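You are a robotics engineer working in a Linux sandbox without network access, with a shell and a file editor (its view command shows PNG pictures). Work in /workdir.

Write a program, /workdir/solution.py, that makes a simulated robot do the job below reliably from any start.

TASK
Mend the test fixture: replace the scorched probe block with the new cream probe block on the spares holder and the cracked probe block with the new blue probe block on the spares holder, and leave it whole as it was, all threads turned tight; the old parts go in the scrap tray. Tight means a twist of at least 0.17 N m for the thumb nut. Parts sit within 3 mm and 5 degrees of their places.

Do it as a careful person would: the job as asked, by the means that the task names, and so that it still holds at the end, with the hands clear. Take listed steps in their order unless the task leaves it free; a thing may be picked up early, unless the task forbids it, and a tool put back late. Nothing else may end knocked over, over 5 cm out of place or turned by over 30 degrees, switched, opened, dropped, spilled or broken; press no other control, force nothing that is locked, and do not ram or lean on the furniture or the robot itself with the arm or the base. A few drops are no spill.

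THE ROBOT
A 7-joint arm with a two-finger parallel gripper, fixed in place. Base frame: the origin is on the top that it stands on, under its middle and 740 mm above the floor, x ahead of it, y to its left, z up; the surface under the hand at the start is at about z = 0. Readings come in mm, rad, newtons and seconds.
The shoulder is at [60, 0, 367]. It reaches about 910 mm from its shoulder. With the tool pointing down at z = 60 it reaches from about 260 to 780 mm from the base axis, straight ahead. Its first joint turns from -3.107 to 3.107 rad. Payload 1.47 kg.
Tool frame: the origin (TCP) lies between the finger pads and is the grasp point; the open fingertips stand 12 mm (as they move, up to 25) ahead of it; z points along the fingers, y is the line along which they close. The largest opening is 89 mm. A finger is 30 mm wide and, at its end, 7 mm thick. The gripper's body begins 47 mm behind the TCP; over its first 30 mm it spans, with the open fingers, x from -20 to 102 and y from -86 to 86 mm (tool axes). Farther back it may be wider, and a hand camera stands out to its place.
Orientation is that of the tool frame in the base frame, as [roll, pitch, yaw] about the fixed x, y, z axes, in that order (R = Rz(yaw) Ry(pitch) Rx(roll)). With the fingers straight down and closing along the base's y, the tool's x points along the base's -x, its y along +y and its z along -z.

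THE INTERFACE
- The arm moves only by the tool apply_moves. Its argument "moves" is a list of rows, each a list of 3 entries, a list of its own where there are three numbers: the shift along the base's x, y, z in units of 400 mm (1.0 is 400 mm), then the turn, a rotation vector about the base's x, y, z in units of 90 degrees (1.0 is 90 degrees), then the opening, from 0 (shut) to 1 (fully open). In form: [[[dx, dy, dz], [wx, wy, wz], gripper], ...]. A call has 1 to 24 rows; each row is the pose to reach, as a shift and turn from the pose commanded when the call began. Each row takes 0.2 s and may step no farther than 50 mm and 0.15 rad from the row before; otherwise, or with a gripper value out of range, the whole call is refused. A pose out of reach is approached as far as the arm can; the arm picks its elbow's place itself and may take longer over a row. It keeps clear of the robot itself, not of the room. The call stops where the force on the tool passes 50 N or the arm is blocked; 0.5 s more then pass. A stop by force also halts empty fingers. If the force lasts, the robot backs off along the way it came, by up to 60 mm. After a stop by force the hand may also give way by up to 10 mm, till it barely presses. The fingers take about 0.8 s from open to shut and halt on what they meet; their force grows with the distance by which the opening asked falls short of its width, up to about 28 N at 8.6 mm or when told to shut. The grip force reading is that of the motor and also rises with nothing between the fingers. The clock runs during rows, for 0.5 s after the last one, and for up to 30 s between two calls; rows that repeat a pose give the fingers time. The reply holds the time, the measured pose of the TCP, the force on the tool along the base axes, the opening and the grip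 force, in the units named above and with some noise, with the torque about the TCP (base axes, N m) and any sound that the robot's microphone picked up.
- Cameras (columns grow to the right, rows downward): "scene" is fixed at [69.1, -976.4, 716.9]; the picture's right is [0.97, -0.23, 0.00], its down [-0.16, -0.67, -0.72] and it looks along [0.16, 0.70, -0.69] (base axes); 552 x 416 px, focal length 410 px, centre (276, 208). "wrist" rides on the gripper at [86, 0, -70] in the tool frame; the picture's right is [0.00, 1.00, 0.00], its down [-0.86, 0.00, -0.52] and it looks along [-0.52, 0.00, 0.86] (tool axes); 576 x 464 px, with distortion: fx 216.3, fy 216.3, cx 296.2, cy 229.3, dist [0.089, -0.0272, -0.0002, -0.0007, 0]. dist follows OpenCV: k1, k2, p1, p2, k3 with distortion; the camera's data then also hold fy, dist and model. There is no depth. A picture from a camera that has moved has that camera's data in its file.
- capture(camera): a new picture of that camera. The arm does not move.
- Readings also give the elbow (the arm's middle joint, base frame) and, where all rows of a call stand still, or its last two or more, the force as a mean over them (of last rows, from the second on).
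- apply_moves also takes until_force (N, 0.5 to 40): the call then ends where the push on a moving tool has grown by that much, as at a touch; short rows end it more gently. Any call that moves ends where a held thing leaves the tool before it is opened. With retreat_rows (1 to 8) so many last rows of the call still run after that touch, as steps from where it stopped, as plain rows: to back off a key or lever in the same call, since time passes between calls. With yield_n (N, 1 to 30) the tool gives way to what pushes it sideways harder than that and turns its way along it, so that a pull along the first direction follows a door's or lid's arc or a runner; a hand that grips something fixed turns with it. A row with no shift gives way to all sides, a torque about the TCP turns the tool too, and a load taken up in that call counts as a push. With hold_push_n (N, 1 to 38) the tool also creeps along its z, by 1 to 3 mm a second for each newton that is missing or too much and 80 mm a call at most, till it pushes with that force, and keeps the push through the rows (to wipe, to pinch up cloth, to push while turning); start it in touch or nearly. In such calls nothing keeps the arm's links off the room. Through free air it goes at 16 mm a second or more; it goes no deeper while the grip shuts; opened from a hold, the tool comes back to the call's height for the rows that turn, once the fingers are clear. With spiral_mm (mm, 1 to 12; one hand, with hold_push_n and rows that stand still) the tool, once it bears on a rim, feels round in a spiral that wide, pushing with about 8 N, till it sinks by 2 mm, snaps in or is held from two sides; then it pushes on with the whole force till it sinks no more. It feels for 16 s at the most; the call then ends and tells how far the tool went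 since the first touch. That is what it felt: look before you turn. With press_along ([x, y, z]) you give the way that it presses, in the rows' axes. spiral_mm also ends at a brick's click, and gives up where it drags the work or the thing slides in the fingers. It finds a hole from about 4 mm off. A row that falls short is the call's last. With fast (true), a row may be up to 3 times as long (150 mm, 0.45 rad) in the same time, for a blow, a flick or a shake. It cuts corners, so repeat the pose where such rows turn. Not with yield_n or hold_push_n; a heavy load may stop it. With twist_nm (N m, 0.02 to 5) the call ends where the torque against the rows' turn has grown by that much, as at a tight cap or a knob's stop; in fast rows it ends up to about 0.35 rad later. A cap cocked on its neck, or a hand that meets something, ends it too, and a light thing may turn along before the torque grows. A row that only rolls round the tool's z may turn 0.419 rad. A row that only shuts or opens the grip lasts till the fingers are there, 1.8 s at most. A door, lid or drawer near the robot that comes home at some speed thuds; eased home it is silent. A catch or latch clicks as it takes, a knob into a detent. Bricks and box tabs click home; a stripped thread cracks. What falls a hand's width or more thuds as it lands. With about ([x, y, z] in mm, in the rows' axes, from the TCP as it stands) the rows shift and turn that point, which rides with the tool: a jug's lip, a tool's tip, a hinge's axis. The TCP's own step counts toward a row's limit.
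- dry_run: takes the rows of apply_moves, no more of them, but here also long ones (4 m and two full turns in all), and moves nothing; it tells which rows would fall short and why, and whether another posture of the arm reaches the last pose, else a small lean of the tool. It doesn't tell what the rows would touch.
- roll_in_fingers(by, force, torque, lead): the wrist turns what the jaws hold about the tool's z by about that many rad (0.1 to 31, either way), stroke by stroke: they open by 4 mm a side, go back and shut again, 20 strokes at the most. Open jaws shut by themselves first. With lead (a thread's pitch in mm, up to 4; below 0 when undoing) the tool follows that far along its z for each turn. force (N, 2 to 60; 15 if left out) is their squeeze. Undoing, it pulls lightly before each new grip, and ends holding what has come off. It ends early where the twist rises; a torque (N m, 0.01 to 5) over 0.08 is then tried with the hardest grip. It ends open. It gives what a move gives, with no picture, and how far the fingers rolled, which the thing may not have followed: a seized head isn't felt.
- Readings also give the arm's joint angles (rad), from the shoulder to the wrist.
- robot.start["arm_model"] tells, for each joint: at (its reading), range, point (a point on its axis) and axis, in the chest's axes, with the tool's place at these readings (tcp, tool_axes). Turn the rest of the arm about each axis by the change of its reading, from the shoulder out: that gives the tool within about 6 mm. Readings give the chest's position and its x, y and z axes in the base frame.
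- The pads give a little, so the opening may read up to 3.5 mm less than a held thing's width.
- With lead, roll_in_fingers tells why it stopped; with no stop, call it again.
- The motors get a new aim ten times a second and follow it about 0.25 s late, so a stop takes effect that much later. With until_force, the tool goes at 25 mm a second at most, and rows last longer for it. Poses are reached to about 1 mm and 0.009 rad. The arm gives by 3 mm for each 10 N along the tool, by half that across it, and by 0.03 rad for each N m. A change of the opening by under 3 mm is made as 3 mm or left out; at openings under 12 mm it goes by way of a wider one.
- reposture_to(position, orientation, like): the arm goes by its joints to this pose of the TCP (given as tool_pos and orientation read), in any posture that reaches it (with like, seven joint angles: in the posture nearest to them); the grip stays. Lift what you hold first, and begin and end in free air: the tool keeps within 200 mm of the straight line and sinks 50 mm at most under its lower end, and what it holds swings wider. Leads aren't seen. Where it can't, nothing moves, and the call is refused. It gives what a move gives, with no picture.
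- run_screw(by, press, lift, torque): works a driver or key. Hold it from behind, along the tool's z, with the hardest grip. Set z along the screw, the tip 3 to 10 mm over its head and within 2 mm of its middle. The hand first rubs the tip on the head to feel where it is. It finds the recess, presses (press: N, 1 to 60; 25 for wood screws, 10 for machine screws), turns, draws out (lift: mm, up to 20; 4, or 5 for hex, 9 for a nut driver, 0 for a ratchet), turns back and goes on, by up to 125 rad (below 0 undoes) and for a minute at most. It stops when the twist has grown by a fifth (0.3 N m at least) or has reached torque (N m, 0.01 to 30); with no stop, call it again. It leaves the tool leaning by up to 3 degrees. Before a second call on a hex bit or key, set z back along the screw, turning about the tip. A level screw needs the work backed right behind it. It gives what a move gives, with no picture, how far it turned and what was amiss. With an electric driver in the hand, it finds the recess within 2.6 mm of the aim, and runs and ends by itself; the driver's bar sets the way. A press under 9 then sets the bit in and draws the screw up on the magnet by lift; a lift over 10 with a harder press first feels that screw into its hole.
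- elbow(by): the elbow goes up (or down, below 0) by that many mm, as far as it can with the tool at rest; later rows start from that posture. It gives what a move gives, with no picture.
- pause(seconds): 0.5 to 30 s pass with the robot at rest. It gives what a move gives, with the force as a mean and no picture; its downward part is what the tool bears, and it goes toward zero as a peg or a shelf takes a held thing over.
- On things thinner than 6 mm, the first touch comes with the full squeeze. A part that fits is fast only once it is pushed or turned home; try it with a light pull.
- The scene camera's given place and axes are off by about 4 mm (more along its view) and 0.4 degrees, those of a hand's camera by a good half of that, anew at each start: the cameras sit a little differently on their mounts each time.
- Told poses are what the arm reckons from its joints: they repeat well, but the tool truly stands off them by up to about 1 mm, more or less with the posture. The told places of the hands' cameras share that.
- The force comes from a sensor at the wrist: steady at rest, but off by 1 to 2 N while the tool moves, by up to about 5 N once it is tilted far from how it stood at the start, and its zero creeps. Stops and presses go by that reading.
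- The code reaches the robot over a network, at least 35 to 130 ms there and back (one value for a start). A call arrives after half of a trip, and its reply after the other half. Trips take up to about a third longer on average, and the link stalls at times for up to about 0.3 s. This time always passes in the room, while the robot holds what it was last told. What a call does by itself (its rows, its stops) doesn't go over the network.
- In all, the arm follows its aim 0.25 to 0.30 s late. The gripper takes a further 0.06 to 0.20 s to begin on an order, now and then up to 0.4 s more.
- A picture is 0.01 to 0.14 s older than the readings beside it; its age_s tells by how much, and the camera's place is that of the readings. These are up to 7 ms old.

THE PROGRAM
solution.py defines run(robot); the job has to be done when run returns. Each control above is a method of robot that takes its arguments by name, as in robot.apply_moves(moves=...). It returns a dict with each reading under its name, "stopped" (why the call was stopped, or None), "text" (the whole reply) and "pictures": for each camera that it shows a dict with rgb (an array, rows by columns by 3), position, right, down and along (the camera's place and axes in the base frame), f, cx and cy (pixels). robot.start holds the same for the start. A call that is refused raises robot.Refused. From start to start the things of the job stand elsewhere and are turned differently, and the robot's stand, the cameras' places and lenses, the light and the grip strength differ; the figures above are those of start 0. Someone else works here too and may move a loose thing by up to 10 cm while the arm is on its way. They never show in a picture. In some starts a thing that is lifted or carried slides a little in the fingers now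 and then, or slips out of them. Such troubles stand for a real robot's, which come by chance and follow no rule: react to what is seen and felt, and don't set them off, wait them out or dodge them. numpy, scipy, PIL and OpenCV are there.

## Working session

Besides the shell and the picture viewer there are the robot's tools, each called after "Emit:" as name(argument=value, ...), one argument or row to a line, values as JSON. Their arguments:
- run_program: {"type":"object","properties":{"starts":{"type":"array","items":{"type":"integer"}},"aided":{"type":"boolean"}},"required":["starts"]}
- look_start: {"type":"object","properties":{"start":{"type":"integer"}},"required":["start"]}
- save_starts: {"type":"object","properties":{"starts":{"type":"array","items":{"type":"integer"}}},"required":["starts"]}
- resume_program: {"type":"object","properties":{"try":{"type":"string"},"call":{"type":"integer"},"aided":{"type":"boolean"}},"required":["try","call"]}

Start 0 reads:
clock: 0.0
tool_pos: [445.2, -131.0, 348.2]
orientation: [-3.14, 0.0, 3.14]
contact_force: [0.0, 0.0, 0.0]
moment: [0.0, 0.0, 0.0]
gripper_width: 88.8
grasp_force: 0.0
joint angles: [-0.977, -0.272, 0.595, 2.211, 0.164, 1.162, 2.677]
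elbow: [64.2, 47.0, 661.1]
chest position: [0.0, -0.0, 367.1]
chest axes: [[1.0, -0.0004, 0.0], [0.0004, 1.0, 0.0], [0.0, 0.0, 1.0]]
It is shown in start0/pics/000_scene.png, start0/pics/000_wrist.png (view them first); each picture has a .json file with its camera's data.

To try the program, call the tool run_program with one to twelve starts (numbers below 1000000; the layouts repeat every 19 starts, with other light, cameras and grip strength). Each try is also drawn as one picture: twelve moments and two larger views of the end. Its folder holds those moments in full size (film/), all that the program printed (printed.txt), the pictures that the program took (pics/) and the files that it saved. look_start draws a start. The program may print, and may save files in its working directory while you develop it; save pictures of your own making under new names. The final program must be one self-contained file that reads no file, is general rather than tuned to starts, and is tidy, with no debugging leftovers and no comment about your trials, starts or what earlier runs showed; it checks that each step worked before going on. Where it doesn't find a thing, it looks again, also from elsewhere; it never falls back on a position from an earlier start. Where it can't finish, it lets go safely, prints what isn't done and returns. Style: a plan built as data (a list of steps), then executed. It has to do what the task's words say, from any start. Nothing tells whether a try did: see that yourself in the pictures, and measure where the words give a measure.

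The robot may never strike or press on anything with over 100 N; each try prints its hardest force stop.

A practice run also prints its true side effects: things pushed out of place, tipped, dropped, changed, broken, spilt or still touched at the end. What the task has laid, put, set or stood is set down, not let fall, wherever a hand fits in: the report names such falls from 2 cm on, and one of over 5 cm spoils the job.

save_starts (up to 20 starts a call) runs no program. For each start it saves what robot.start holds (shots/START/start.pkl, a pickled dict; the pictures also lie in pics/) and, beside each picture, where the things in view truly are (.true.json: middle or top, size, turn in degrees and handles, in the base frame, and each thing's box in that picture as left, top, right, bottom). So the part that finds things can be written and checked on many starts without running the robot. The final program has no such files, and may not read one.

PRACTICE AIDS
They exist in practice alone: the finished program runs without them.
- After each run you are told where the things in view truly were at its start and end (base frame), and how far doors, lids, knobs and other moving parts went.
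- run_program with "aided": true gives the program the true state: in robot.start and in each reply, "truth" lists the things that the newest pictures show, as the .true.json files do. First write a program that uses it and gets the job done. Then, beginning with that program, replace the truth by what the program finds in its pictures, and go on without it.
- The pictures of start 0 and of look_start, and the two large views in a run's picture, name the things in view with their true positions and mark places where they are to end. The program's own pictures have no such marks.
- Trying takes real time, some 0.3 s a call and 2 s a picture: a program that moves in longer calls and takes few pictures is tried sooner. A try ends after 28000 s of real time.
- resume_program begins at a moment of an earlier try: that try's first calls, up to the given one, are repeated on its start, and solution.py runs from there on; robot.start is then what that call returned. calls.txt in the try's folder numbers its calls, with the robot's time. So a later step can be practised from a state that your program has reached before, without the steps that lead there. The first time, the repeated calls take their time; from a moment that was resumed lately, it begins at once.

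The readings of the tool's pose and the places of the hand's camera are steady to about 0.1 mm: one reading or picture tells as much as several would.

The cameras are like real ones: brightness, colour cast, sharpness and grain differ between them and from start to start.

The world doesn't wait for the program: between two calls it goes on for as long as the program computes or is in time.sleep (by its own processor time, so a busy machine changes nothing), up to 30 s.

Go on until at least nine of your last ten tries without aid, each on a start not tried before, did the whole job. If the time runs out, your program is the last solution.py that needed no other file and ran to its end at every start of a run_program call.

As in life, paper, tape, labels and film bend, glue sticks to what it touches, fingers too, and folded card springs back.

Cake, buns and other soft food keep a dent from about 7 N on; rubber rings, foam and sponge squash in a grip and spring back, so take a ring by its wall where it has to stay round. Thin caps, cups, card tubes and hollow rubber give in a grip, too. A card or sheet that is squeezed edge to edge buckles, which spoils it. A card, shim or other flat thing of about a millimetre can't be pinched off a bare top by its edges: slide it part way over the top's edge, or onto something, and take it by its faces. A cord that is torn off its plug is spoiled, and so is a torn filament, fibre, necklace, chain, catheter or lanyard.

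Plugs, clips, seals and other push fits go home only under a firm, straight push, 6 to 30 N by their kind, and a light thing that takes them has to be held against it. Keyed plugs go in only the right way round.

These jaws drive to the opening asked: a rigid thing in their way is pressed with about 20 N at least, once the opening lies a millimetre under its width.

```bash
cd /workdir; ls -laR . | head -50; cat start0/pics/*.json; nproc; free -g; python3 -V; pip list 2>/dev/null | head -50
```

```text
.:
total 16
drwxr-xr-x  4 agent agent 4096 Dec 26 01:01 .
drwxr-xr-x 22 root  root  4096 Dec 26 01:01 ..
drwxr-xr-x  2 agent agent 4096 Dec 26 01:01 pics
drwxr-xr-x  3 agent agent 4096 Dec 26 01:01 start0

./pics:
total 8
drwxr-xr-x 2 agent agent 4096 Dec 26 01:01 .
drwxr-xr-x 4 agent agent 4096 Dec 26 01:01 ..

./start0:
total 12
drwxr-xr-x 3 agent agent 4096 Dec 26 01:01 .
drwxr-xr-x 4 agent agent 4096 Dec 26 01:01 ..
drwxr-xr-x 2 agent agent 4096 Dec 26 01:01 pics

./start0/pics:
total 748
drwxr-xr-x 2 agent agent   4096 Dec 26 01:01 .
drwxr-xr-x 3 agent agent   4096 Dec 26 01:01 ..
-rw-r--r-- 1 agent agent    194 Jan  1  1970 000_scene.json
-rw-r--r-- 1 agent agent 390083 Jan  1  1970 000_scene.png
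-rw-r--r-- 1 agent agent    274 Jan  1  1970 000_wrist.json
-rw-r--r-- 1 agent agent 353048 Jan  1  1970 000_wrist.png
{"position": [69.1, -976.4, 716.9], "right": [0.9739, -0.2271, 0.0], "down": [-0.1573, -0.6748, -0.721], "along": [0.1637, 0.7022, -0.6929], "f": 409.5, "cx": 276.0, "cy": 208.0, "age_s": 0.106}{"position": [359.2, -130.4, 418.8], "right": [0.0008, 1.0, -0.0007], "down": [0.8562, -0.0004, 0.5166], "along": [0.5166, -0.0011, -0.8562], "f": 216.3, "cx": 296.2, "cy": 229.3, "fy": 216.3, "dist": [0.089, -0.0272, -0.0002, -0.0007, 0], "model": "radial", "age_s": 0.043}2
               total        used        free      shared  buff/cache   available
Mem:               3           0           3           0           0           3
Swap:              0           0           0
Python 3.13.15
```

View /workdir/start0/pics/000_scene.png

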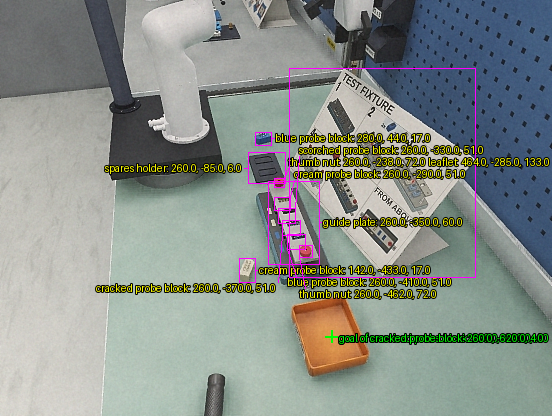

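View /workdir/start0/pics/000_wrist.png

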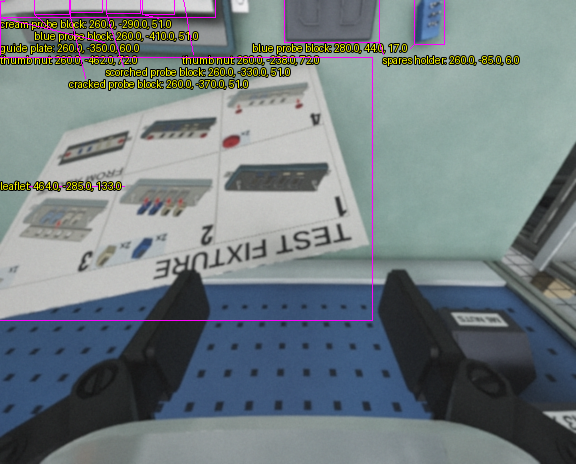

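Emit:
save_starts(
  starts=[0,1,2,3,4,5,6,7,8,9,10,11,12,13,14,15,16,17,18],
)

```text
shots/0: start.pkl, pics/000_scene.true.json, pics/000_wrist.true.json
shots/1: start.pkl, pics/000_scene.true.json, pics/000_wrist.true.json
shots/2: start.pkl, pics/000_scene.true.json, pics/000_wrist.true.json
shots/3: start.pkl, pics/000_scene.true.json, pics/000_wrist.true.json
shots/4: start.pkl, pics/000_scene.true.json, pics/000_wrist.true.json
shots/5: start.pkl, pics/000_scene.true.json, pics/000_wrist.true.json
shots/6: start.pkl, pics/000_scene.true.json, pics/000_wrist.true.json
shots/7: start.pkl, pics/000_scene.true.json, pics/000_wrist.true.json
shots/8: start.pkl, pics/000_scene.true.json, pics/000_wrist.true.json
shots/9: start.pkl, pics/000_scene.true.json, pics/000_wrist.true.json
shots/10: start.pkl, pics/000_scene.true.json, pics/000_wrist.true.json
shots/11: start.pkl, pics/000_scene.true.json, pics/000_wrist.true.json
shots/12: start.pkl, pics/000_scene.true.json, pics/000_wrist.true.json
shots/13: start.pkl, pics/000_scene.true.json, pics/000_wrist.true.json
shots/14: start.pkl, pics/000_scene.true.json, pics/000_wrist.true.json
shots/15: start.pkl, pics/000_scene.true.json, pics/000_wrist.true.json
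shots/16: start.pkl, pics/000_scene.true.json, pics/000_wrist.true.json
shots/17: start.pkl, pics/000_scene.true.json, pics/000_wrist.true.json
shots/18: start.pkl, pics/000_scene.true.json, pics/000_wrist.true.json
```

Emit:
look_start(
  start=1,
)

```text
clock: 0.0
tool_pos: [16.9, 398.0, 308.0]
orientation: [-3.141, 0.0, -3.141]
contact_force: [0.0, 0.0, 0.0]
moment: [0.0, 0.0, 0.0]
gripper_width: 88.8
grasp_force: 0.0
joint angles: [1.599, -0.209, 0.075, 2.32, 0.017, 1.03, -1.477]
elbow: [56.0, -10.1, 665.0]
chest position: [0.0, 0.0, 367.0]
chest axes: [[1.0, 0.0, 0.0], [0.0, 1.0, 0.0], [0.0, 0.0, 1.0]]
pictures: runs/002_start1/pics/000_scene.png, runs/002_start1/pics/000_wrist.png
```

View /workdir/runs/002_start1/pics/000_scene.png

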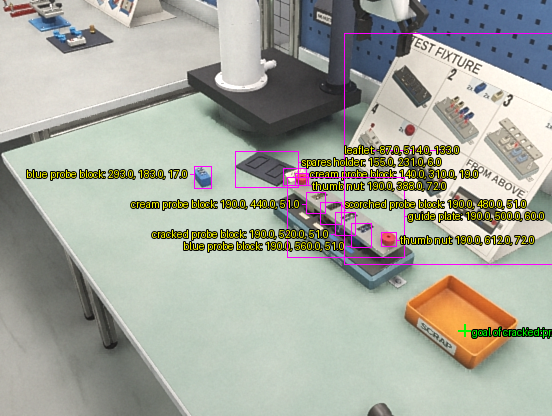

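```bash
cd /workdir; cat > tab.py <<'E'
import json,pickle,sys
import numpy as np
for i in map(int,sys.argv[1:]):
    s=pickle.load(open(f'shots/{i}/start.pkl','rb'))
    t=json.load(open(f'shots/{i}/pics/000_scene.true.json'))
    print('==',i,s['tool_pos'],s['orientation'],s['joint angles'],'cam',s['pictures']['scene']['position'],s['pictures']['scene']['f'],s['pictures']['scene']['rgb'].shape,s['pictures']['wrist']['f'],s['pictures']['wrist']['rgb'].shape)
    for th in t['things']:
        print('   ',th['name'],th.get('centre',th.get('top')),th['size'],th['yaw'],th.get('tilt'),th.get('foot_top_z'))
E
python3 tab.py $(seq 0 18)
python3 -c "
from PIL import Image
for k in range(0,19,6):
    W=Image.new('RGB',(1920,1000))
    for j,i in enumerate(range(k,min(k+6,19))):
        W.paste(Image.open(f'shots/{i}/pics/000_scene.png'),((j%3)*640,(j//3)*500))
    W.save(f'pics/m{k}.png')
"
```

```text
== 0 [445.2, -131.0, 348.2] [-3.14, 0.0, 3.14] [-0.977, -0.272, 0.595, 2.211, 0.164, 1.162, 2.677] cam [  69.1 -976.4  716.9] 409.5 (416, 552, 3) 216.3 (464, 576, 3)
    cream probe block [260.0, -290.0, 51.0] [22.0, 44.0, 33.0] -90.0 0 [34.0, 67.0]
    cream probe block [142.0, -433.0, 17.0] [22.0, 44.0, 33.0] -29.0 0 [0.0, 33.0]
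    blue probe block [280.0, 44.0, 17.0] [22.0, 44.0, 33.0] 102.0 0 [0.0, 33.0]
    blue probe block [260.0, -410.0, 51.0] [22.0, 44.0, 33.0] -90.0 0 [34.0, 67.0]
    guide plate [260.0, -350.0, 60.0] [252.0, 50.0, 8.0] -90.0 0 [56.0, 64.0]
    thumb nut [260.0, -238.0, 72.0] [24.0, 24.0, 15.0] -90.0 0 [64.0, 79.0]
    thumb nut [260.0, -462.0, 72.0] [24.0, 24.0, 15.0] -90.0 0 [64.0, 79.0]
    scorched probe block [260.0, -330.0, 51.0] [22.0, 44.0, 33.0] -90.0 0 [34.0, 67.0]
    cracked probe block [260.0, -370.0, 51.0] [22.0, 44.0, 33.0] -90.0 0 [34.0, 67.0]
    scrap [260.0, -620.0, 4.0] [124.0, 104.0] -90.0 None None
    leaflet [464.0, -285.0, 133.0] [420.0, 193.0, 265.0] -76.0 0 [0.0, 265.0]
    spares holder [260.0, -85.0, 6.0] [120.0, 80.0, 12.0] -90.0 0 [0.0, 12.0]
== 1 [16.9, 398.0, 308.0] [-3.141, 0.0, -3.141] [1.599, -0.209, 0.075, 2.32, 0.017, 1.03, -1.477] cam [ 767.4 1052.6  665.6] 556.6 (416, 552, 3) 216.3 (464, 576, 3)
    cream probe block [190.0, 440.0, 51.0] [22.0, 44.0, 33.0] 90.0 0 [34.0, 67.0]
    cream probe block [140.0, 310.0, 19.0] [22.0, 44.0, 33.0] 86.0 24 [0.0, 39.0]
    blue probe block [293.0, 183.0, 17.0] [22.0, 44.0, 33.0] 172.0 0 [0.0, 33.0]
    blue probe block [190.0, 560.0, 51.0] [22.0, 44.0, 33.0] 90.0 0 [34.0, 67.0]
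    guide plate [190.0, 500.0, 60.0] [252.0, 50.0, 8.0] 90.0 0 [56.0, 64.0]
    thumb nut [190.0, 388.0, 72.0] [24.0, 24.0, 15.0] 90.0 0 [64.0, 79.0]
    thumb nut [190.0, 612.0, 72.0] [24.0, 24.0, 15.0] 90.0 0 [64.0, 79.0]
    scorched probe block [190.0, 480.0, 51.0] [22.0, 44.0, 33.0] 90.0 0 [34.0, 67.0]
    cracked probe block [190.0, 520.0, 51.0] [22.0, 44.0, 33.0] 90.0 0 [34.0, 67.0]
    scrap [190.0, 770.0, 4.0] [124.0, 104.0] 90.0 None None
    leaflet [-87.0, 514.0, 133.0] [420.0, 193.0, 265.0] 84.0 0 [0.0, 265.0]
    spares holder [155.0, 231.0, 6.0] [120.0, 80.0, 12.0] 103.0 0 [0.0, 12.0]
== 2 [282.2, -282.4, 277.7] [-3.141, 0.0, -3.141] [-0.986, -0.312, 0.079, 2.506, 0.03, 0.946, 2.213] cam [ 631.4 -847.2 1084.4] 571.5 (416, 552, 3) 216.3 (464, 576, 3)
    cream probe block [389.0, 50.0, 51.0] [22.0, 44.0, 33.0] -45.0 0 [34.0, 67.0]
    cream probe block [269.0, 156.0, 19.0] [22.0, 44.0, 33.0] 1.0 24 [0.0, 39.0]
    blue probe block [190.0, 34.0, 23.0] [22.0, 44.0, 33.0] -34.0 18 [0.0, 46.0]
    blue probe block [474.0, -35.0, 51.0] [22.0, 44.0, 33.0] -45.0 0 [34.0, 67.0]
    guide plate [431.0, 7.0, 60.0] [252.0, 50.0, 8.0] -45.0 0 [56.0, 64.0]
    thumb nut [352.0, 86.0, 72.0] [24.0, 24.0, 15.0] -45.0 0 [64.0, 79.0]
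    thumb nut [511.0, -72.0, 72.0] [24.0, 24.0, 15.0] -45.0 0 [64.0, 79.0]
    scorched probe block [417.0, 21.0, 51.0] [22.0, 44.0, 33.0] -45.0 0 [34.0, 67.0]
    cracked probe block [445.0, -7.0, 51.0] [22.0, 44.0, 33.0] -45.0 0 [34.0, 67.0]
    scrap [622.0, -184.0, 4.0] [124.0, 104.0] -45.0 None None
    torch [537.0, -424.0, 22.0] [167.0, 44.0, 44.0] -58.0 0 [0.0, 44.0]
    scrap tray [622.0, -184.0, 18.0] [130.0, 110.0, 35.0] -45.0 0 [0.0, 35.0]
== 3 [382.5, 259.8, 372.4] [-3.14, -0.002, 3.14] [0.714, -0.209, -0.033, 2.133, -0.007, 1.222, -2.456] cam [ 809.7 -223.6  724.3] 508.0 (416, 552, 3) 216.3 (464, 576, 3)
    cream probe block [340.0, 310.0, 51.0] [22.0, 44.0, 33.0] 0.0 0 [34.0, 67.0]
    cream probe block [340.0, 409.0, 17.0] [22.0, 44.0, 33.0] 15.0 0 [0.0, 33.0]
    blue probe block [36.0, 352.0, 17.0] [22.0, 44.0, 33.0] 6.0 0 [0.0, 33.0]
    blue probe block [460.0, 310.0, 51.0] [22.0, 44.0, 33.0] 0.0 0 [34.0, 67.0]
    guide plate [400.0, 310.0, 60.0] [252.0, 50.0, 8.0] 0.0 0 [56.0, 64.0]
    thumb nut [288.0, 310.0, 72.0] [24.0, 24.0, 15.0] 0.0 0 [64.0, 79.0]
    thumb nut [512.0, 310.0, 72.0] [24.0, 24.0, 15.0] 0.0 0 [64.0, 79.0]
    scorched probe block [380.0, 310.0, 51.0] [22.0, 44.0, 33.0] 0.0 0 [34.0, 67.0]
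    cracked probe block [420.0, 310.0, 51.0] [22.0, 44.0, 33.0] 0.0 0 [34.0, 67.0]
    scrap [670.0, 310.0, 4.0] [124.0, 104.0] 0.0 None None
    spares holder [135.0, 310.0, 6.0] [120.0, 80.0, 12.0] 0.0 0 [0.0, 12.0]
== 4 [-142.4, 364.6, 317.5] [-3.142, 0.004, -3.138] [2.381, -0.168, -0.286, 2.243, -0.058, 1.063, -1.019] cam [800.3 833.4 830.3] 505.7 (416, 552, 3) 216.3 (464, 576, 3)
    cream probe block [190.0, 440.0, 51.0] [22.0, 44.0, 33.0] 90.0 0 [34.0, 67.0]
    cream probe block [76.0, 286.0, 17.0] [22.0, 44.0, 33.0] 172.0 0 [0.0, 33.0]
    blue probe block [316.0, 218.0, 21.0] [22.0, 44.0, 33.0] 72.0 12 [0.0, 41.0]
    blue probe block [190.0, 560.0, 51.0] [22.0, 44.0, 33.0] 90.0 0 [34.0, 67.0]
    guide plate [190.0, 500.0, 60.0] [252.0, 50.0, 8.0] 90.0 0 [56.0, 64.0]
    thumb nut [190.0, 388.0, 72.0] [24.0, 24.0, 15.0] 90.0 0 [64.0, 79.0]
    thumb nut [190.0, 612.0, 72.0] [24.0, 24.0, 15.0] 90.0 0 [64.0, 79.0]
    scorched probe block [190.0, 480.0, 51.0] [22.0, 44.0, 33.0] 90.0 0 [34.0, 67.0]
    cracked probe block [190.0, 520.0, 51.0] [22.0, 44.0, 33.0] 90.0 0 [34.0, 67.0]
    scrap [190.0, 770.0, 4.0] [124.0, 104.0] 90.0 None None
    leaflet [-86.0, 567.0, 133.0] [420.0, 193.0, 265.0] 72.0 0 [0.0, 265.0]
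== 5 [367.8, 134.1, 312.9] [3.141, 0.0, -3.141] [1.162, -0.572, -0.667, 2.494, -0.377, 1.145, -2.402] cam [ 953.6 -803.5  985.2] 571.5 (416, 552, 3) 216.3 (464, 576, 3)
    cream probe block [424.0, 14.0, 51.0] [22.0, 44.0, 33.0] -45.0 0 [34.0, 67.0]
    cream probe block [367.0, 212.0, 17.0] [22.0, 44.0, 33.0] -121.0 0 [0.0, 33.0]
    blue probe block [497.0, 48.0, 17.0] [22.0, 44.0, 33.0] -161.0 0 [0.0, 33.0]
    blue probe block [509.0, -71.0, 51.0] [22.0, 44.0, 33.0] -45.0 0 [34.0, 67.0]
    guide plate [467.0, -28.0, 60.0] [252.0, 50.0, 8.0] -45.0 0 [56.0, 64.0]
    thumb nut [387.0, 51.0, 72.0] [24.0, 24.0, 15.0] -45.0 0 [64.0, 79.0]
    thumb nut [546.0, -107.0, 72.0] [24.0, 24.0, 15.0] -45.0 0 [64.0, 79.0]
    scorched probe block [453.0, -14.0, 51.0] [22.0, 44.0, 33.0] -45.0 0 [34.0, 67.0]
    cracked probe block [481.0, -42.0, 51.0] [22.0, 44.0, 33.0] -45.0 0 [34.0, 67.0]
    scrap [658.0, -219.0, 4.0] [124.0, 104.0] -45.0 None None
    spares holder [279.0, 159.0, 6.0] [120.0, 80.0, 12.0] -45.0 0 [0.0, 12.0]
== 6 [333.3, -156.1, 276.8] [3.141, 0.0, -3.141] [-0.951, -0.522, 0.412, 2.639, 0.241, 1.002, 2.421] cam [  436.  -1007.5   813.6] 497.9 (416, 552, 3) 216.3 (464, 576, 3)
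    cream probe block [389.0, -304.0, 51.0] [22.0, 44.0, 33.0] -45.0 0 [34.0, 67.0]
    cream probe block [488.0, -259.0, 17.0] [22.0, 44.0, 33.0] -65.0 0 [0.0, 33.0]
    blue probe block [102.0, -212.0, 17.0] [22.0, 44.0, 33.0] 55.0 0 [0.0, 33.0]
    blue probe block [474.0, -389.0, 51.0] [22.0, 44.0, 33.0] -45.0 0 [34.0, 67.0]
    guide plate [431.0, -346.0, 60.0] [252.0, 50.0, 8.0] -45.0 0 [56.0, 64.0]
    thumb nut [352.0, -267.0, 72.0] [24.0, 24.0, 15.0] -45.0 0 [64.0, 79.0]
    thumb nut [511.0, -426.0, 72.0] [24.0, 24.0, 15.0] -45.0 0 [64.0, 79.0]
    scorched probe block [417.0, -332.0, 51.0] [22.0, 44.0, 33.0] -45.0 0 [34.0, 67.0]
    cracked probe block [446.0, -361.0, 51.0] [22.0, 44.0, 33.0] -45.0 0 [34.0, 67.0]
    scrap [622.0, -537.0, 4.0] [124.0, 104.0] -45.0 None None
    spares holder [244.0, -159.0, 6.0] [120.0, 80.0, 12.0] -45.0 0 [0.0, 12.0]
    leaflet [553.0, -77.0, 133.0] [420.0, 193.0, 265.0] -41.0 0 [0.0, 265.0]
== 7 [123.5, 416.1, 340.4] [3.141, -0.002, 3.14] [1.3, -0.171, 0.112, 2.185, 0.023, 1.127, -1.738] cam [ 444.  1086.4  750.8] 432.8 (416, 552, 3) 216.3 (464, 576, 3)
    cream probe block [190.0, 440.0, 51.0] [22.0, 44.0, 33.0] 90.0 0 [34.0, 67.0]
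    cream probe block [369.0, 539.0, 17.0] [22.0, 44.0, 33.0] 23.0 0 [0.0, 33.0]
    blue probe block [287.0, 167.0, 17.0] [22.0, 44.0, 33.0] -41.0 0 [0.0, 33.0]
    blue probe block [190.0, 560.0, 51.0] [22.0, 44.0, 33.0] 90.0 0 [34.0, 67.0]
    guide plate [190.0, 500.0, 60.0] [252.0, 50.0, 8.0] 90.0 0 [56.0, 64.0]
    thumb nut [190.0, 388.0, 72.0] [24.0, 24.0, 15.0] 90.0 0 [64.0, 79.0]
    thumb nut [190.0, 612.0, 72.0] [24.0, 24.0, 15.0] 90.0 0 [64.0, 79.0]
    scorched probe block [190.0, 480.0, 51.0] [22.0, 44.0, 33.0] 90.0 0 [34.0, 67.0]
    cracked probe block [190.0, 520.0, 51.0] [22.0, 44.0, 33.0] 90.0 0 [34.0, 67.0]
    scrap [190.0, 770.0, 4.0] [124.0, 104.0] 90.0 None None
    leaflet [-62.0, 441.0, 133.0] [420.0, 193.0, 265.0] 105.0 0 [0.0, 265.0]
    spares holder [190.0, 235.0, 6.0] [120.0, 80.0, 12.0] 90.0 0 [0.0, 12.0]
== 8 [282.8, -342.6, 337.0] [3.14, 0.0, 3.141] [-1.082, -0.208, 0.08, 2.231, 0.019, 1.121, 2.131] cam [  460.3 -1078.9   753.1] 500.5 (416, 552, 3) 216.3 (464, 576, 3)
    cream probe block [248.0, -375.0, 51.0] [22.0, 44.0, 33.0] -45.0 0 [34.0, 67.0]
    cream probe block [225.0, -216.0, 17.0] [22.0, 44.0, 33.0] -164.0 0 [0.0, 33.0]
    blue probe block [13.0, -328.0, 17.0] [22.0, 44.0, 33.0] 8.0 0 [0.0, 33.0]
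    blue probe block [332.0, -460.0, 51.0] [22.0, 44.0, 33.0] -45.0 0 [34.0, 67.0]
    guide plate [290.0, -417.0, 60.0] [252.0, 50.0, 8.0] -45.0 0 [56.0, 64.0]
    thumb nut [211.0, -338.0, 72.0] [24.0, 24.0, 15.0] -45.0 0 [64.0, 79.0]
    thumb nut [369.0, -496.0, 72.0] [24.0, 24.0, 15.0] -45.0 0 [64.0, 79.0]
    scorched probe block [276.0, -403.0, 51.0] [22.0, 44.0, 33.0] -45.0 0 [34.0, 67.0]
    cracked probe block [304.0, -431.0, 51.0] [22.0, 44.0, 33.0] -45.0 0 [34.0, 67.0]
    scrap [481.0, -608.0, 4.0] [124.0, 104.0] -45.0 None None
    leaflet [517.0, -234.0, 133.0] [420.0, 193.0, 265.0] -37.0 0 [0.0, 265.0]
    spares holder [103.0, -230.0, 6.0] [120.0, 80.0, 12.0] -45.0 0 [0.0, 12.0]
== 9 [275.6, -307.8, 304.0] [3.142, 0.0, 3.138] [-1.047, -0.29, 0.082, 2.407, 0.028, 1.025, 2.162] cam [  695.4 -1175.9   845.1] 571.5 (416, 552, 3) 216.3 (464, 576, 3)
    cream probe block [495.0, -56.0, 51.0] [22.0, 44.0, 33.0] -45.0 0 [34.0, 67.0]
    cream probe block [215.0, 55.0, 17.0] [22.0, 44.0, 33.0] 3.0 0 [0.0, 33.0]
    blue probe block [252.0, -80.0, 17.0] [22.0, 44.0, 33.0] 65.0 0 [0.0, 33.0]
    blue probe block [580.0, -141.0, 51.0] [22.0, 44.0, 33.0] -45.0 0 [34.0, 67.0]
    guide plate [537.0, -99.0, 60.0] [252.0, 50.0, 8.0] -45.0 0 [56.0, 64.0]
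    thumb nut [458.0, -20.0, 72.0] [24.0, 24.0, 15.0] -45.0 0 [64.0, 79.0]
    thumb nut [617.0, -178.0, 72.0] [24.0, 24.0, 15.0] -45.0 0 [64.0, 79.0]
    scorched probe block [523.0, -85.0, 51.0] [22.0, 44.0, 33.0] -45.0 0 [34.0, 67.0]
    cracked probe block [552.0, -113.0, 51.0] [22.0, 44.0, 33.0] -45.0 0 [34.0, 67.0]
    scrap [728.0, -290.0, 4.0] [124.0, 104.0] -45.0 None None
== 10 [137.6, -461.3, 286.1] [3.141, 0.0, 3.141] [-1.377, 0.038, -0.028, 2.119, 0.002, 0.984, 1.737] cam [  -40.5 -1013.7   706.6] 481.3 (416, 552, 3) 216.3 (464, 576, 3)
    cream probe block [260.0, -340.0, 51.0] [22.0, 44.0, 33.0] -90.0 0 [34.0, 67.0]
    cream probe block [337.0, -421.0, 17.0] [22.0, 44.0, 33.0] -21.0 0 [0.0, 33.0]
    blue probe block [389.0, -244.0, 17.0] [22.0, 44.0, 33.0] 43.0 0 [0.0, 33.0]
    blue probe block [260.0, -460.0, 51.0] [22.0, 44.0, 33.0] -90.0 0 [34.0, 67.0]
    guide plate [260.0, -400.0, 60.0] [252.0, 50.0, 8.0] -90.0 0 [56.0, 64.0]
    thumb nut [260.0, -288.0, 72.0] [24.0, 24.0, 15.0] -90.0 0 [64.0, 79.0]
    thumb nut [260.0, -512.0, 72.0] [24.0, 24.0, 15.0] -90.0 0 [64.0, 79.0]
    scorched probe block [260.0, -380.0, 51.0] [22.0, 44.0, 33.0] -90.0 0 [34.0, 67.0]
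    cracked probe block [260.0, -420.0, 51.0] [22.0, 44.0, 33.0] -90.0 0 [34.0, 67.0]
    scrap [260.0, -670.0, 4.0] [124.0, 104.0] -90.0 None None
    scrap tray [260.0, -670.0, 18.0] [130.0, 110.0, 35.0] -90.0 0 [0.0, 35.0]
    torch [30.0, -780.0, 22.0] [167.0, 44.0, 44.0] -103.0 0 [0.0, 44.0]
    spares holder [260.0, -135.0, 6.0] [120.0, 80.0, 12.0] -90.0 0 [0.0, 12.0]
== 11 [400.9, 352.8, 351.3] [-3.141, 0.0, -3.14] [0.691, 0.054, 0.115, 1.908, -0.007, 1.18, -2.335] cam [1149.5  194.7  710.3] 571.5 (416, 552, 3) 216.3 (464, 576, 3)
    cream probe block [375.0, 248.0, 51.0] [22.0, 44.0, 33.0] 45.0 0 [34.0, 67.0]
    cream probe block [403.0, 25.0, 17.0] [22.0, 44.0, 33.0] -107.0 0 [0.0, 33.0]
    blue probe block [332.0, 93.0, 17.0] [22.0, 44.0, 33.0] -51.0 0 [0.0, 33.0]
    blue probe block [459.0, 333.0, 51.0] [22.0, 44.0, 33.0] 45.0 0 [34.0, 67.0]
    guide plate [417.0, 290.0, 60.0] [252.0, 50.0, 8.0] 45.0 0 [56.0, 64.0]
    thumb nut [338.0, 211.0, 72.0] [24.0, 24.0, 15.0] 45.0 0 [64.0, 79.0]
    thumb nut [496.0, 369.0, 72.0] [24.0, 24.0, 15.0] 45.0 0 [64.0, 79.0]
    scorched probe block [403.0, 276.0, 51.0] [22.0, 44.0, 33.0] 45.0 0 [34.0, 67.0]
    cracked probe block [431.0, 304.0, 51.0] [22.0, 44.0, 33.0] 45.0 0 [34.0, 67.0]
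    scrap [608.0, 481.0, 4.0] [124.0, 104.0] 45.0 None None
    leaflet [327.0, 491.0, 133.0] [420.0, 193.0, 265.0] 34.0 0 [0.0, 265.0]
    scrap tray [608.0, 481.0, 18.0] [130.0, 110.0, 35.0] 45.0 0 [0.0, 35.0]
== 12 [51.4, -474.6, 300.2] [-3.141, 0.0, 3.14] [-1.569, 0.044, -0.019, 2.068, 0.002, 1.03, 1.553] cam [  17.1 -872.2  796.5] 467.2 (416, 552, 3) 216.3 (464, 576, 3)
    cream probe block [310.0, -340.0, 51.0] [22.0, 44.0, 33.0] -90.0 0 [34.0, 67.0]
    cream probe block [205.0, -176.0, 17.0] [22.0, 44.0, 33.0] 172.0 0 [0.0, 33.0]
    blue probe block [420.0, -221.0, 17.0] [22.0, 44.0, 33.0] -17.0 0 [0.0, 33.0]
    blue probe block [310.0, -460.0, 51.0] [22.0, 44.0, 33.0] -90.0 0 [34.0, 67.0]
    guide plate [310.0, -400.0, 60.0] [252.0, 50.0, 8.0] -90.0 0 [56.0, 64.0]
    thumb nut [310.0, -288.0, 72.0] [24.0, 24.0, 15.0] -90.0 0 [64.0, 79.0]
    thumb nut [310.0, -512.0, 72.0] [24.0, 24.0, 15.0] -90.0 0 [64.0, 79.0]
    scorched probe block [310.0, -380.0, 51.0] [22.0, 44.0, 33.0] -90.0 0 [34.0, 67.0]
    cracked probe block [310.0, -420.0, 51.0] [22.0, 44.0, 33.0] -90.0 0 [34.0, 67.0]
    scrap [310.0, -670.0, 4.0] [124.0, 104.0] -90.0 None None
    torch [80.0, -780.0, 22.0] [167.0, 44.0, 44.0] -103.0 0 [0.0, 44.0]
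    scrap tray [310.0, -670.0, 18.0] [130.0, 110.0, 35.0] -90.0 0 [0.0, 35.0]
== 13 [348.6, -338.7, 304.6] [-3.142, 0.0, -3.141] [-0.895, -0.058, 0.03, 2.171, 0.002, 1.026, 2.274] cam [  312.3 -1224.5   683.4] 565.2 (416, 552, 3) 216.3 (464, 576, 3)
    cream probe block [248.0, -375.0, 51.0] [22.0, 44.0, 33.0] -45.0 0 [34.0, 67.0]
    cream probe block [259.0, -257.0, 17.0] [22.0, 44.0, 33.0] 106.0 0 [0.0, 33.0]
    blue probe block [17.0, -342.0, 17.0] [22.0, 44.0, 33.0] -50.0 0 [0.0, 33.0]
    blue probe block [332.0, -460.0, 51.0] [22.0, 44.0, 33.0] -45.0 0 [34.0, 67.0]
    guide plate [290.0, -417.0, 60.0] [252.0, 50.0, 8.0] -45.0 0 [56.0, 64.0]
    thumb nut [211.0, -338.0, 72.0] [24.0, 24.0, 15.0] -45.0 0 [64.0, 79.0]
    thumb nut [369.0, -496.0, 72.0] [24.0, 24.0, 15.0] -45.0 0 [64.0, 79.0]
    scorched probe block [276.0, -403.0, 51.0] [22.0, 44.0, 33.0] -45.0 0 [34.0, 67.0]
    cracked probe block [304.0, -431.0, 51.0] [22.0, 44.0, 33.0] -45.0 0 [34.0, 67.0]
    scrap [481.0, -608.0, 4.0] [124.0, 104.0] -45.0 None None
    leaflet [432.0, -162.0, 133.0] [420.0, 193.0, 265.0] -53.0 0 [0.0, 265.0]
    spares holder [103.0, -230.0, 6.0] [120.0, 80.0, 12.0] -45.0 0 [0.0, 12.0]
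    scrap tray [481.0, -608.0, 18.0] [130.0, 110.0, 35.0] -45.0 0 [0.0, 35.0]
== 14 [254.6, 317.4, 298.7] [3.139, -0.002, 3.138] [0.883, -0.297, 0.129, 2.428, 0.047, 1.009, -2.155] cam [1121.7 -208.1 1067.9] 571.5 (416, 552, 3) 216.3 (464, 576, 3)
    cream probe block [390.0, 260.0, 51.0] [22.0, 44.0, 33.0] 0.0 0 [34.0, 67.0]
    cream probe block [316.0, 98.0, 17.0] [22.0, 44.0, 33.0] 129.0 0 [0.0, 33.0]
    blue probe block [185.0, 359.0, 17.0] [22.0, 44.0, 33.0] 131.0 0 [0.0, 33.0]
    blue probe block [510.0, 260.0, 51.0] [22.0, 44.0, 33.0] 0.0 0 [34.0, 67.0]
    guide plate [450.0, 260.0, 60.0] [252.0, 50.0, 8.0] 0.0 0 [56.0, 64.0]
    thumb nut [338.0, 260.0, 72.0] [24.0, 24.0, 15.0] 0.0 0 [64.0, 79.0]
    thumb nut [562.0, 260.0, 72.0] [24.0, 24.0, 15.0] 0.0 0 [64.0, 79.0]
    scorched probe block [430.0, 260.0, 51.0] [22.0, 44.0, 33.0] 0.0 0 [34.0, 67.0]
    cracked probe block [470.0, 260.0, 51.0] [22.0, 44.0, 33.0] 0.0 0 [34.0, 67.0]
    scrap [720.0, 260.0, 4.0] [124.0, 104.0] 0.0 None None
    spares holder [185.0, 260.0, 6.0] [120.0, 80.0, 12.0] 0.0 0 [0.0, 12.0]
    leaflet [505.0, 551.0, 133.0] [420.0, 193.0, 265.0] -1.0 0 [0.0, 265.0]
== 15 [153.5, -508.4, 344.1] [-3.141, 0.0, -3.141] [-1.314, 0.147, -0.08, 1.815, 0.012, 1.18, 1.744] cam [ -242.  -1079.5  1075.6] 571.5 (416, 552, 3) 216.3 (464, 576, 3)
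    cream probe block [260.0, -390.0, 51.0] [22.0, 44.0, 33.0] -90.0 0 [34.0, 67.0]
    cream probe block [88.0, -258.0, 21.0] [22.0, 44.0, 33.0] 123.0 11 [0.0, 42.0]
    blue probe block [316.0, -189.0, 17.0] [22.0, 44.0, 33.0] 24.0 0 [0.0, 33.0]
    blue probe block [260.0, -510.0, 51.0] [22.0, 44.0, 33.0] -90.0 0 [34.0, 67.0]
    guide plate [260.0, -450.0, 60.0] [252.0, 50.0, 8.0] -90.0 0 [56.0, 64.0]
    thumb nut [260.0, -338.0, 72.0] [24.0, 24.0, 15.0] -90.0 0 [64.0, 79.0]
    thumb nut [260.0, -562.0, 72.0] [24.0, 24.0, 15.0] -90.0 0 [64.0, 79.0]
    scorched probe block [260.0, -430.0, 51.0] [22.0, 44.0, 33.0] -90.0 0 [34.0, 67.0]
    cracked probe block [260.0, -470.0, 51.0] [22.0, 44.0, 33.0] -90.0 0 [34.0, 67.0]
    scrap [260.0, -720.0, 4.0] [124.0, 104.0] -90.0 None None
    scrap tray [260.0, -720.0, 18.0] [130.0, 110.0, 35.0] -90.0 0 [0.0, 35.0]
    leaflet [507.0, -475.0, 133.0] [420.0, 193.0, 265.0] -86.0 0 [0.0, 265.0]
== 16 [331.1, 369.3, 323.8] [-3.142, 0.0, 3.141] [0.81, -0.033, 0.127, 2.089, 0.005, 1.086, -2.208] cam [ 938.3 -260.5  718.9] 500.9 (416, 552, 3) 216.3 (464, 576, 3)
    cream probe block [390.0, 260.0, 51.0] [22.0, 44.0, 33.0] 0.0 0 [34.0, 67.0]
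    cream probe block [269.0, 391.0, 17.0] [22.0, 44.0, 33.0] 175.0 0 [0.0, 33.0]
    blue probe block [99.0, 376.0, 17.0] [22.0, 44.0, 33.0] 158.0 0 [0.0, 33.0]
    blue probe block [510.0, 260.0, 51.0] [22.0, 44.0, 33.0] 0.0 0 [34.0, 67.0]
    guide plate [450.0, 260.0, 60.0] [252.0, 50.0, 8.0] 0.0 0 [56.0, 64.0]
    thumb nut [338.0, 260.0, 72.0] [24.0, 24.0, 15.0] 0.0 0 [64.0, 79.0]
    thumb nut [562.0, 260.0, 72.0] [24.0, 24.0, 15.0] 0.0 0 [64.0, 79.0]
    scorched probe block [430.0, 260.0, 51.0] [22.0, 44.0, 33.0] 0.0 0 [34.0, 67.0]
    cracked probe block [470.0, 260.0, 51.0] [22.0, 44.0, 33.0] 0.0 0 [34.0, 67.0]
    scrap [720.0, 260.0, 4.0] [124.0, 104.0] 0.0 None None
    leaflet [526.0, 489.0, 133.0] [420.0, 193.0, 265.0] -6.0 0 [0.0, 265.0]
    spares holder [185.0, 260.0, 6.0] [120.0, 80.0, 12.0] 0.0 0 [0.0, 12.0]
== 17 [292.5, -403.2, 298.4] [3.142, 0.0, -3.141] [-1.052, 0.016, 0.005, 2.108, 0.0, 1.018, 2.094] cam [-205.4 -935.8  716.1] 558.9 (416, 552, 3) 216.3 (464, 576, 3)
    cream probe block [310.0, -340.0, 51.0] [22.0, 44.0, 33.0] -90.0 0 [34.0, 67.0]
    cream probe block [188.0, -159.0, 17.0] [22.0, 44.0, 33.0] -73.0 0 [0.0, 33.0]
    blue probe block [135.0, -466.0, 17.0] [22.0, 44.0, 33.0] -111.0 0 [0.0, 33.0]
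    blue probe block [310.0, -460.0, 51.0] [22.0, 44.0, 33.0] -90.0 0 [34.0, 67.0]
    guide plate [310.0, -400.0, 60.0] [252.0, 50.0, 8.0] -90.0 0 [56.0, 64.0]
    thumb nut [310.0, -288.0, 72.0] [24.0, 24.0, 15.0] -90.0 0 [64.0, 79.0]
    thumb nut [310.0, -512.0, 72.0] [24.0, 24.0, 15.0] -90.0 0 [64.0, 79.0]
    scorched probe block [310.0, -380.0, 51.0] [22.0, 44.0, 33.0] -90.0 0 [34.0, 67.0]
    cracked probe block [310.0, -420.0, 51.0] [22.0, 44.0, 33.0] -90.0 0 [34.0, 67.0]
    scrap [310.0, -670.0, 4.0] [124.0, 104.0] -90.0 None None
    scrap tray [310.0, -670.0, 18.0] [130.0, 110.0, 35.0] -90.0 0 [0.0, 35.0]
    spares holder [310.0, -135.0, 6.0] [120.0, 80.0, 12.0] -90.0 0 [0.0, 12.0]
    leaflet [631.0, -473.0, 133.0] [420.0, 193.0, 265.0] -93.0 0 [0.0, 265.0]
== 18 [141.6, -351.1, 353.0] [-3.14, -0.001, 3.142] [-1.426, -0.387, 0.075, 2.347, 0.028, 1.182, 1.775] cam [ -41.6 -921.   849.5] 422.3 (416, 552, 3) 216.3 (464, 576, 3)
    cream probe block [310.0, -440.0, 51.0] [22.0, 44.0, 33.0] -90.0 0 [34.0, 67.0]
    cream probe block [361.0, -265.0, 11.0] [22.0, 44.0, 33.0] 61.0 90 [0.0, 22.0]
    blue probe block [425.0, -147.0, 17.0] [22.0, 44.0, 33.0] -110.0 0 [0.0, 33.0]
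    blue probe block [310.0, -560.0, 51.0] [22.0, 44.0, 33.0] -90.0 0 [34.0, 67.0]
    guide plate [310.0, -500.0, 60.0] [252.0, 50.0, 8.0] -90.0 0 [56.0, 64.0]
    thumb nut [310.0, -388.0, 72.0] [24.0, 24.0, 15.0] -90.0 0 [64.0, 79.0]
    thumb nut [310.0, -612.0, 72.0] [24.0, 24.0, 15.0] -90.0 0 [64.0, 79.0]
    scorched probe block [310.0, -480.0, 51.0] [22.0, 44.0, 33.0] -90.0 0 [34.0, 67.0]
    cracked probe block [310.0, -520.0, 51.0] [22.0, 44.0, 33.0] -90.0 0 [34.0, 67.0]
    scrap [310.0, -770.0, 4.0] [124.0, 104.0] -90.0 None None
    spares holder [284.0, -246.0, 6.0] [120.0, 80.0, 12.0] -80.0 0 [0.0, 12.0]
```

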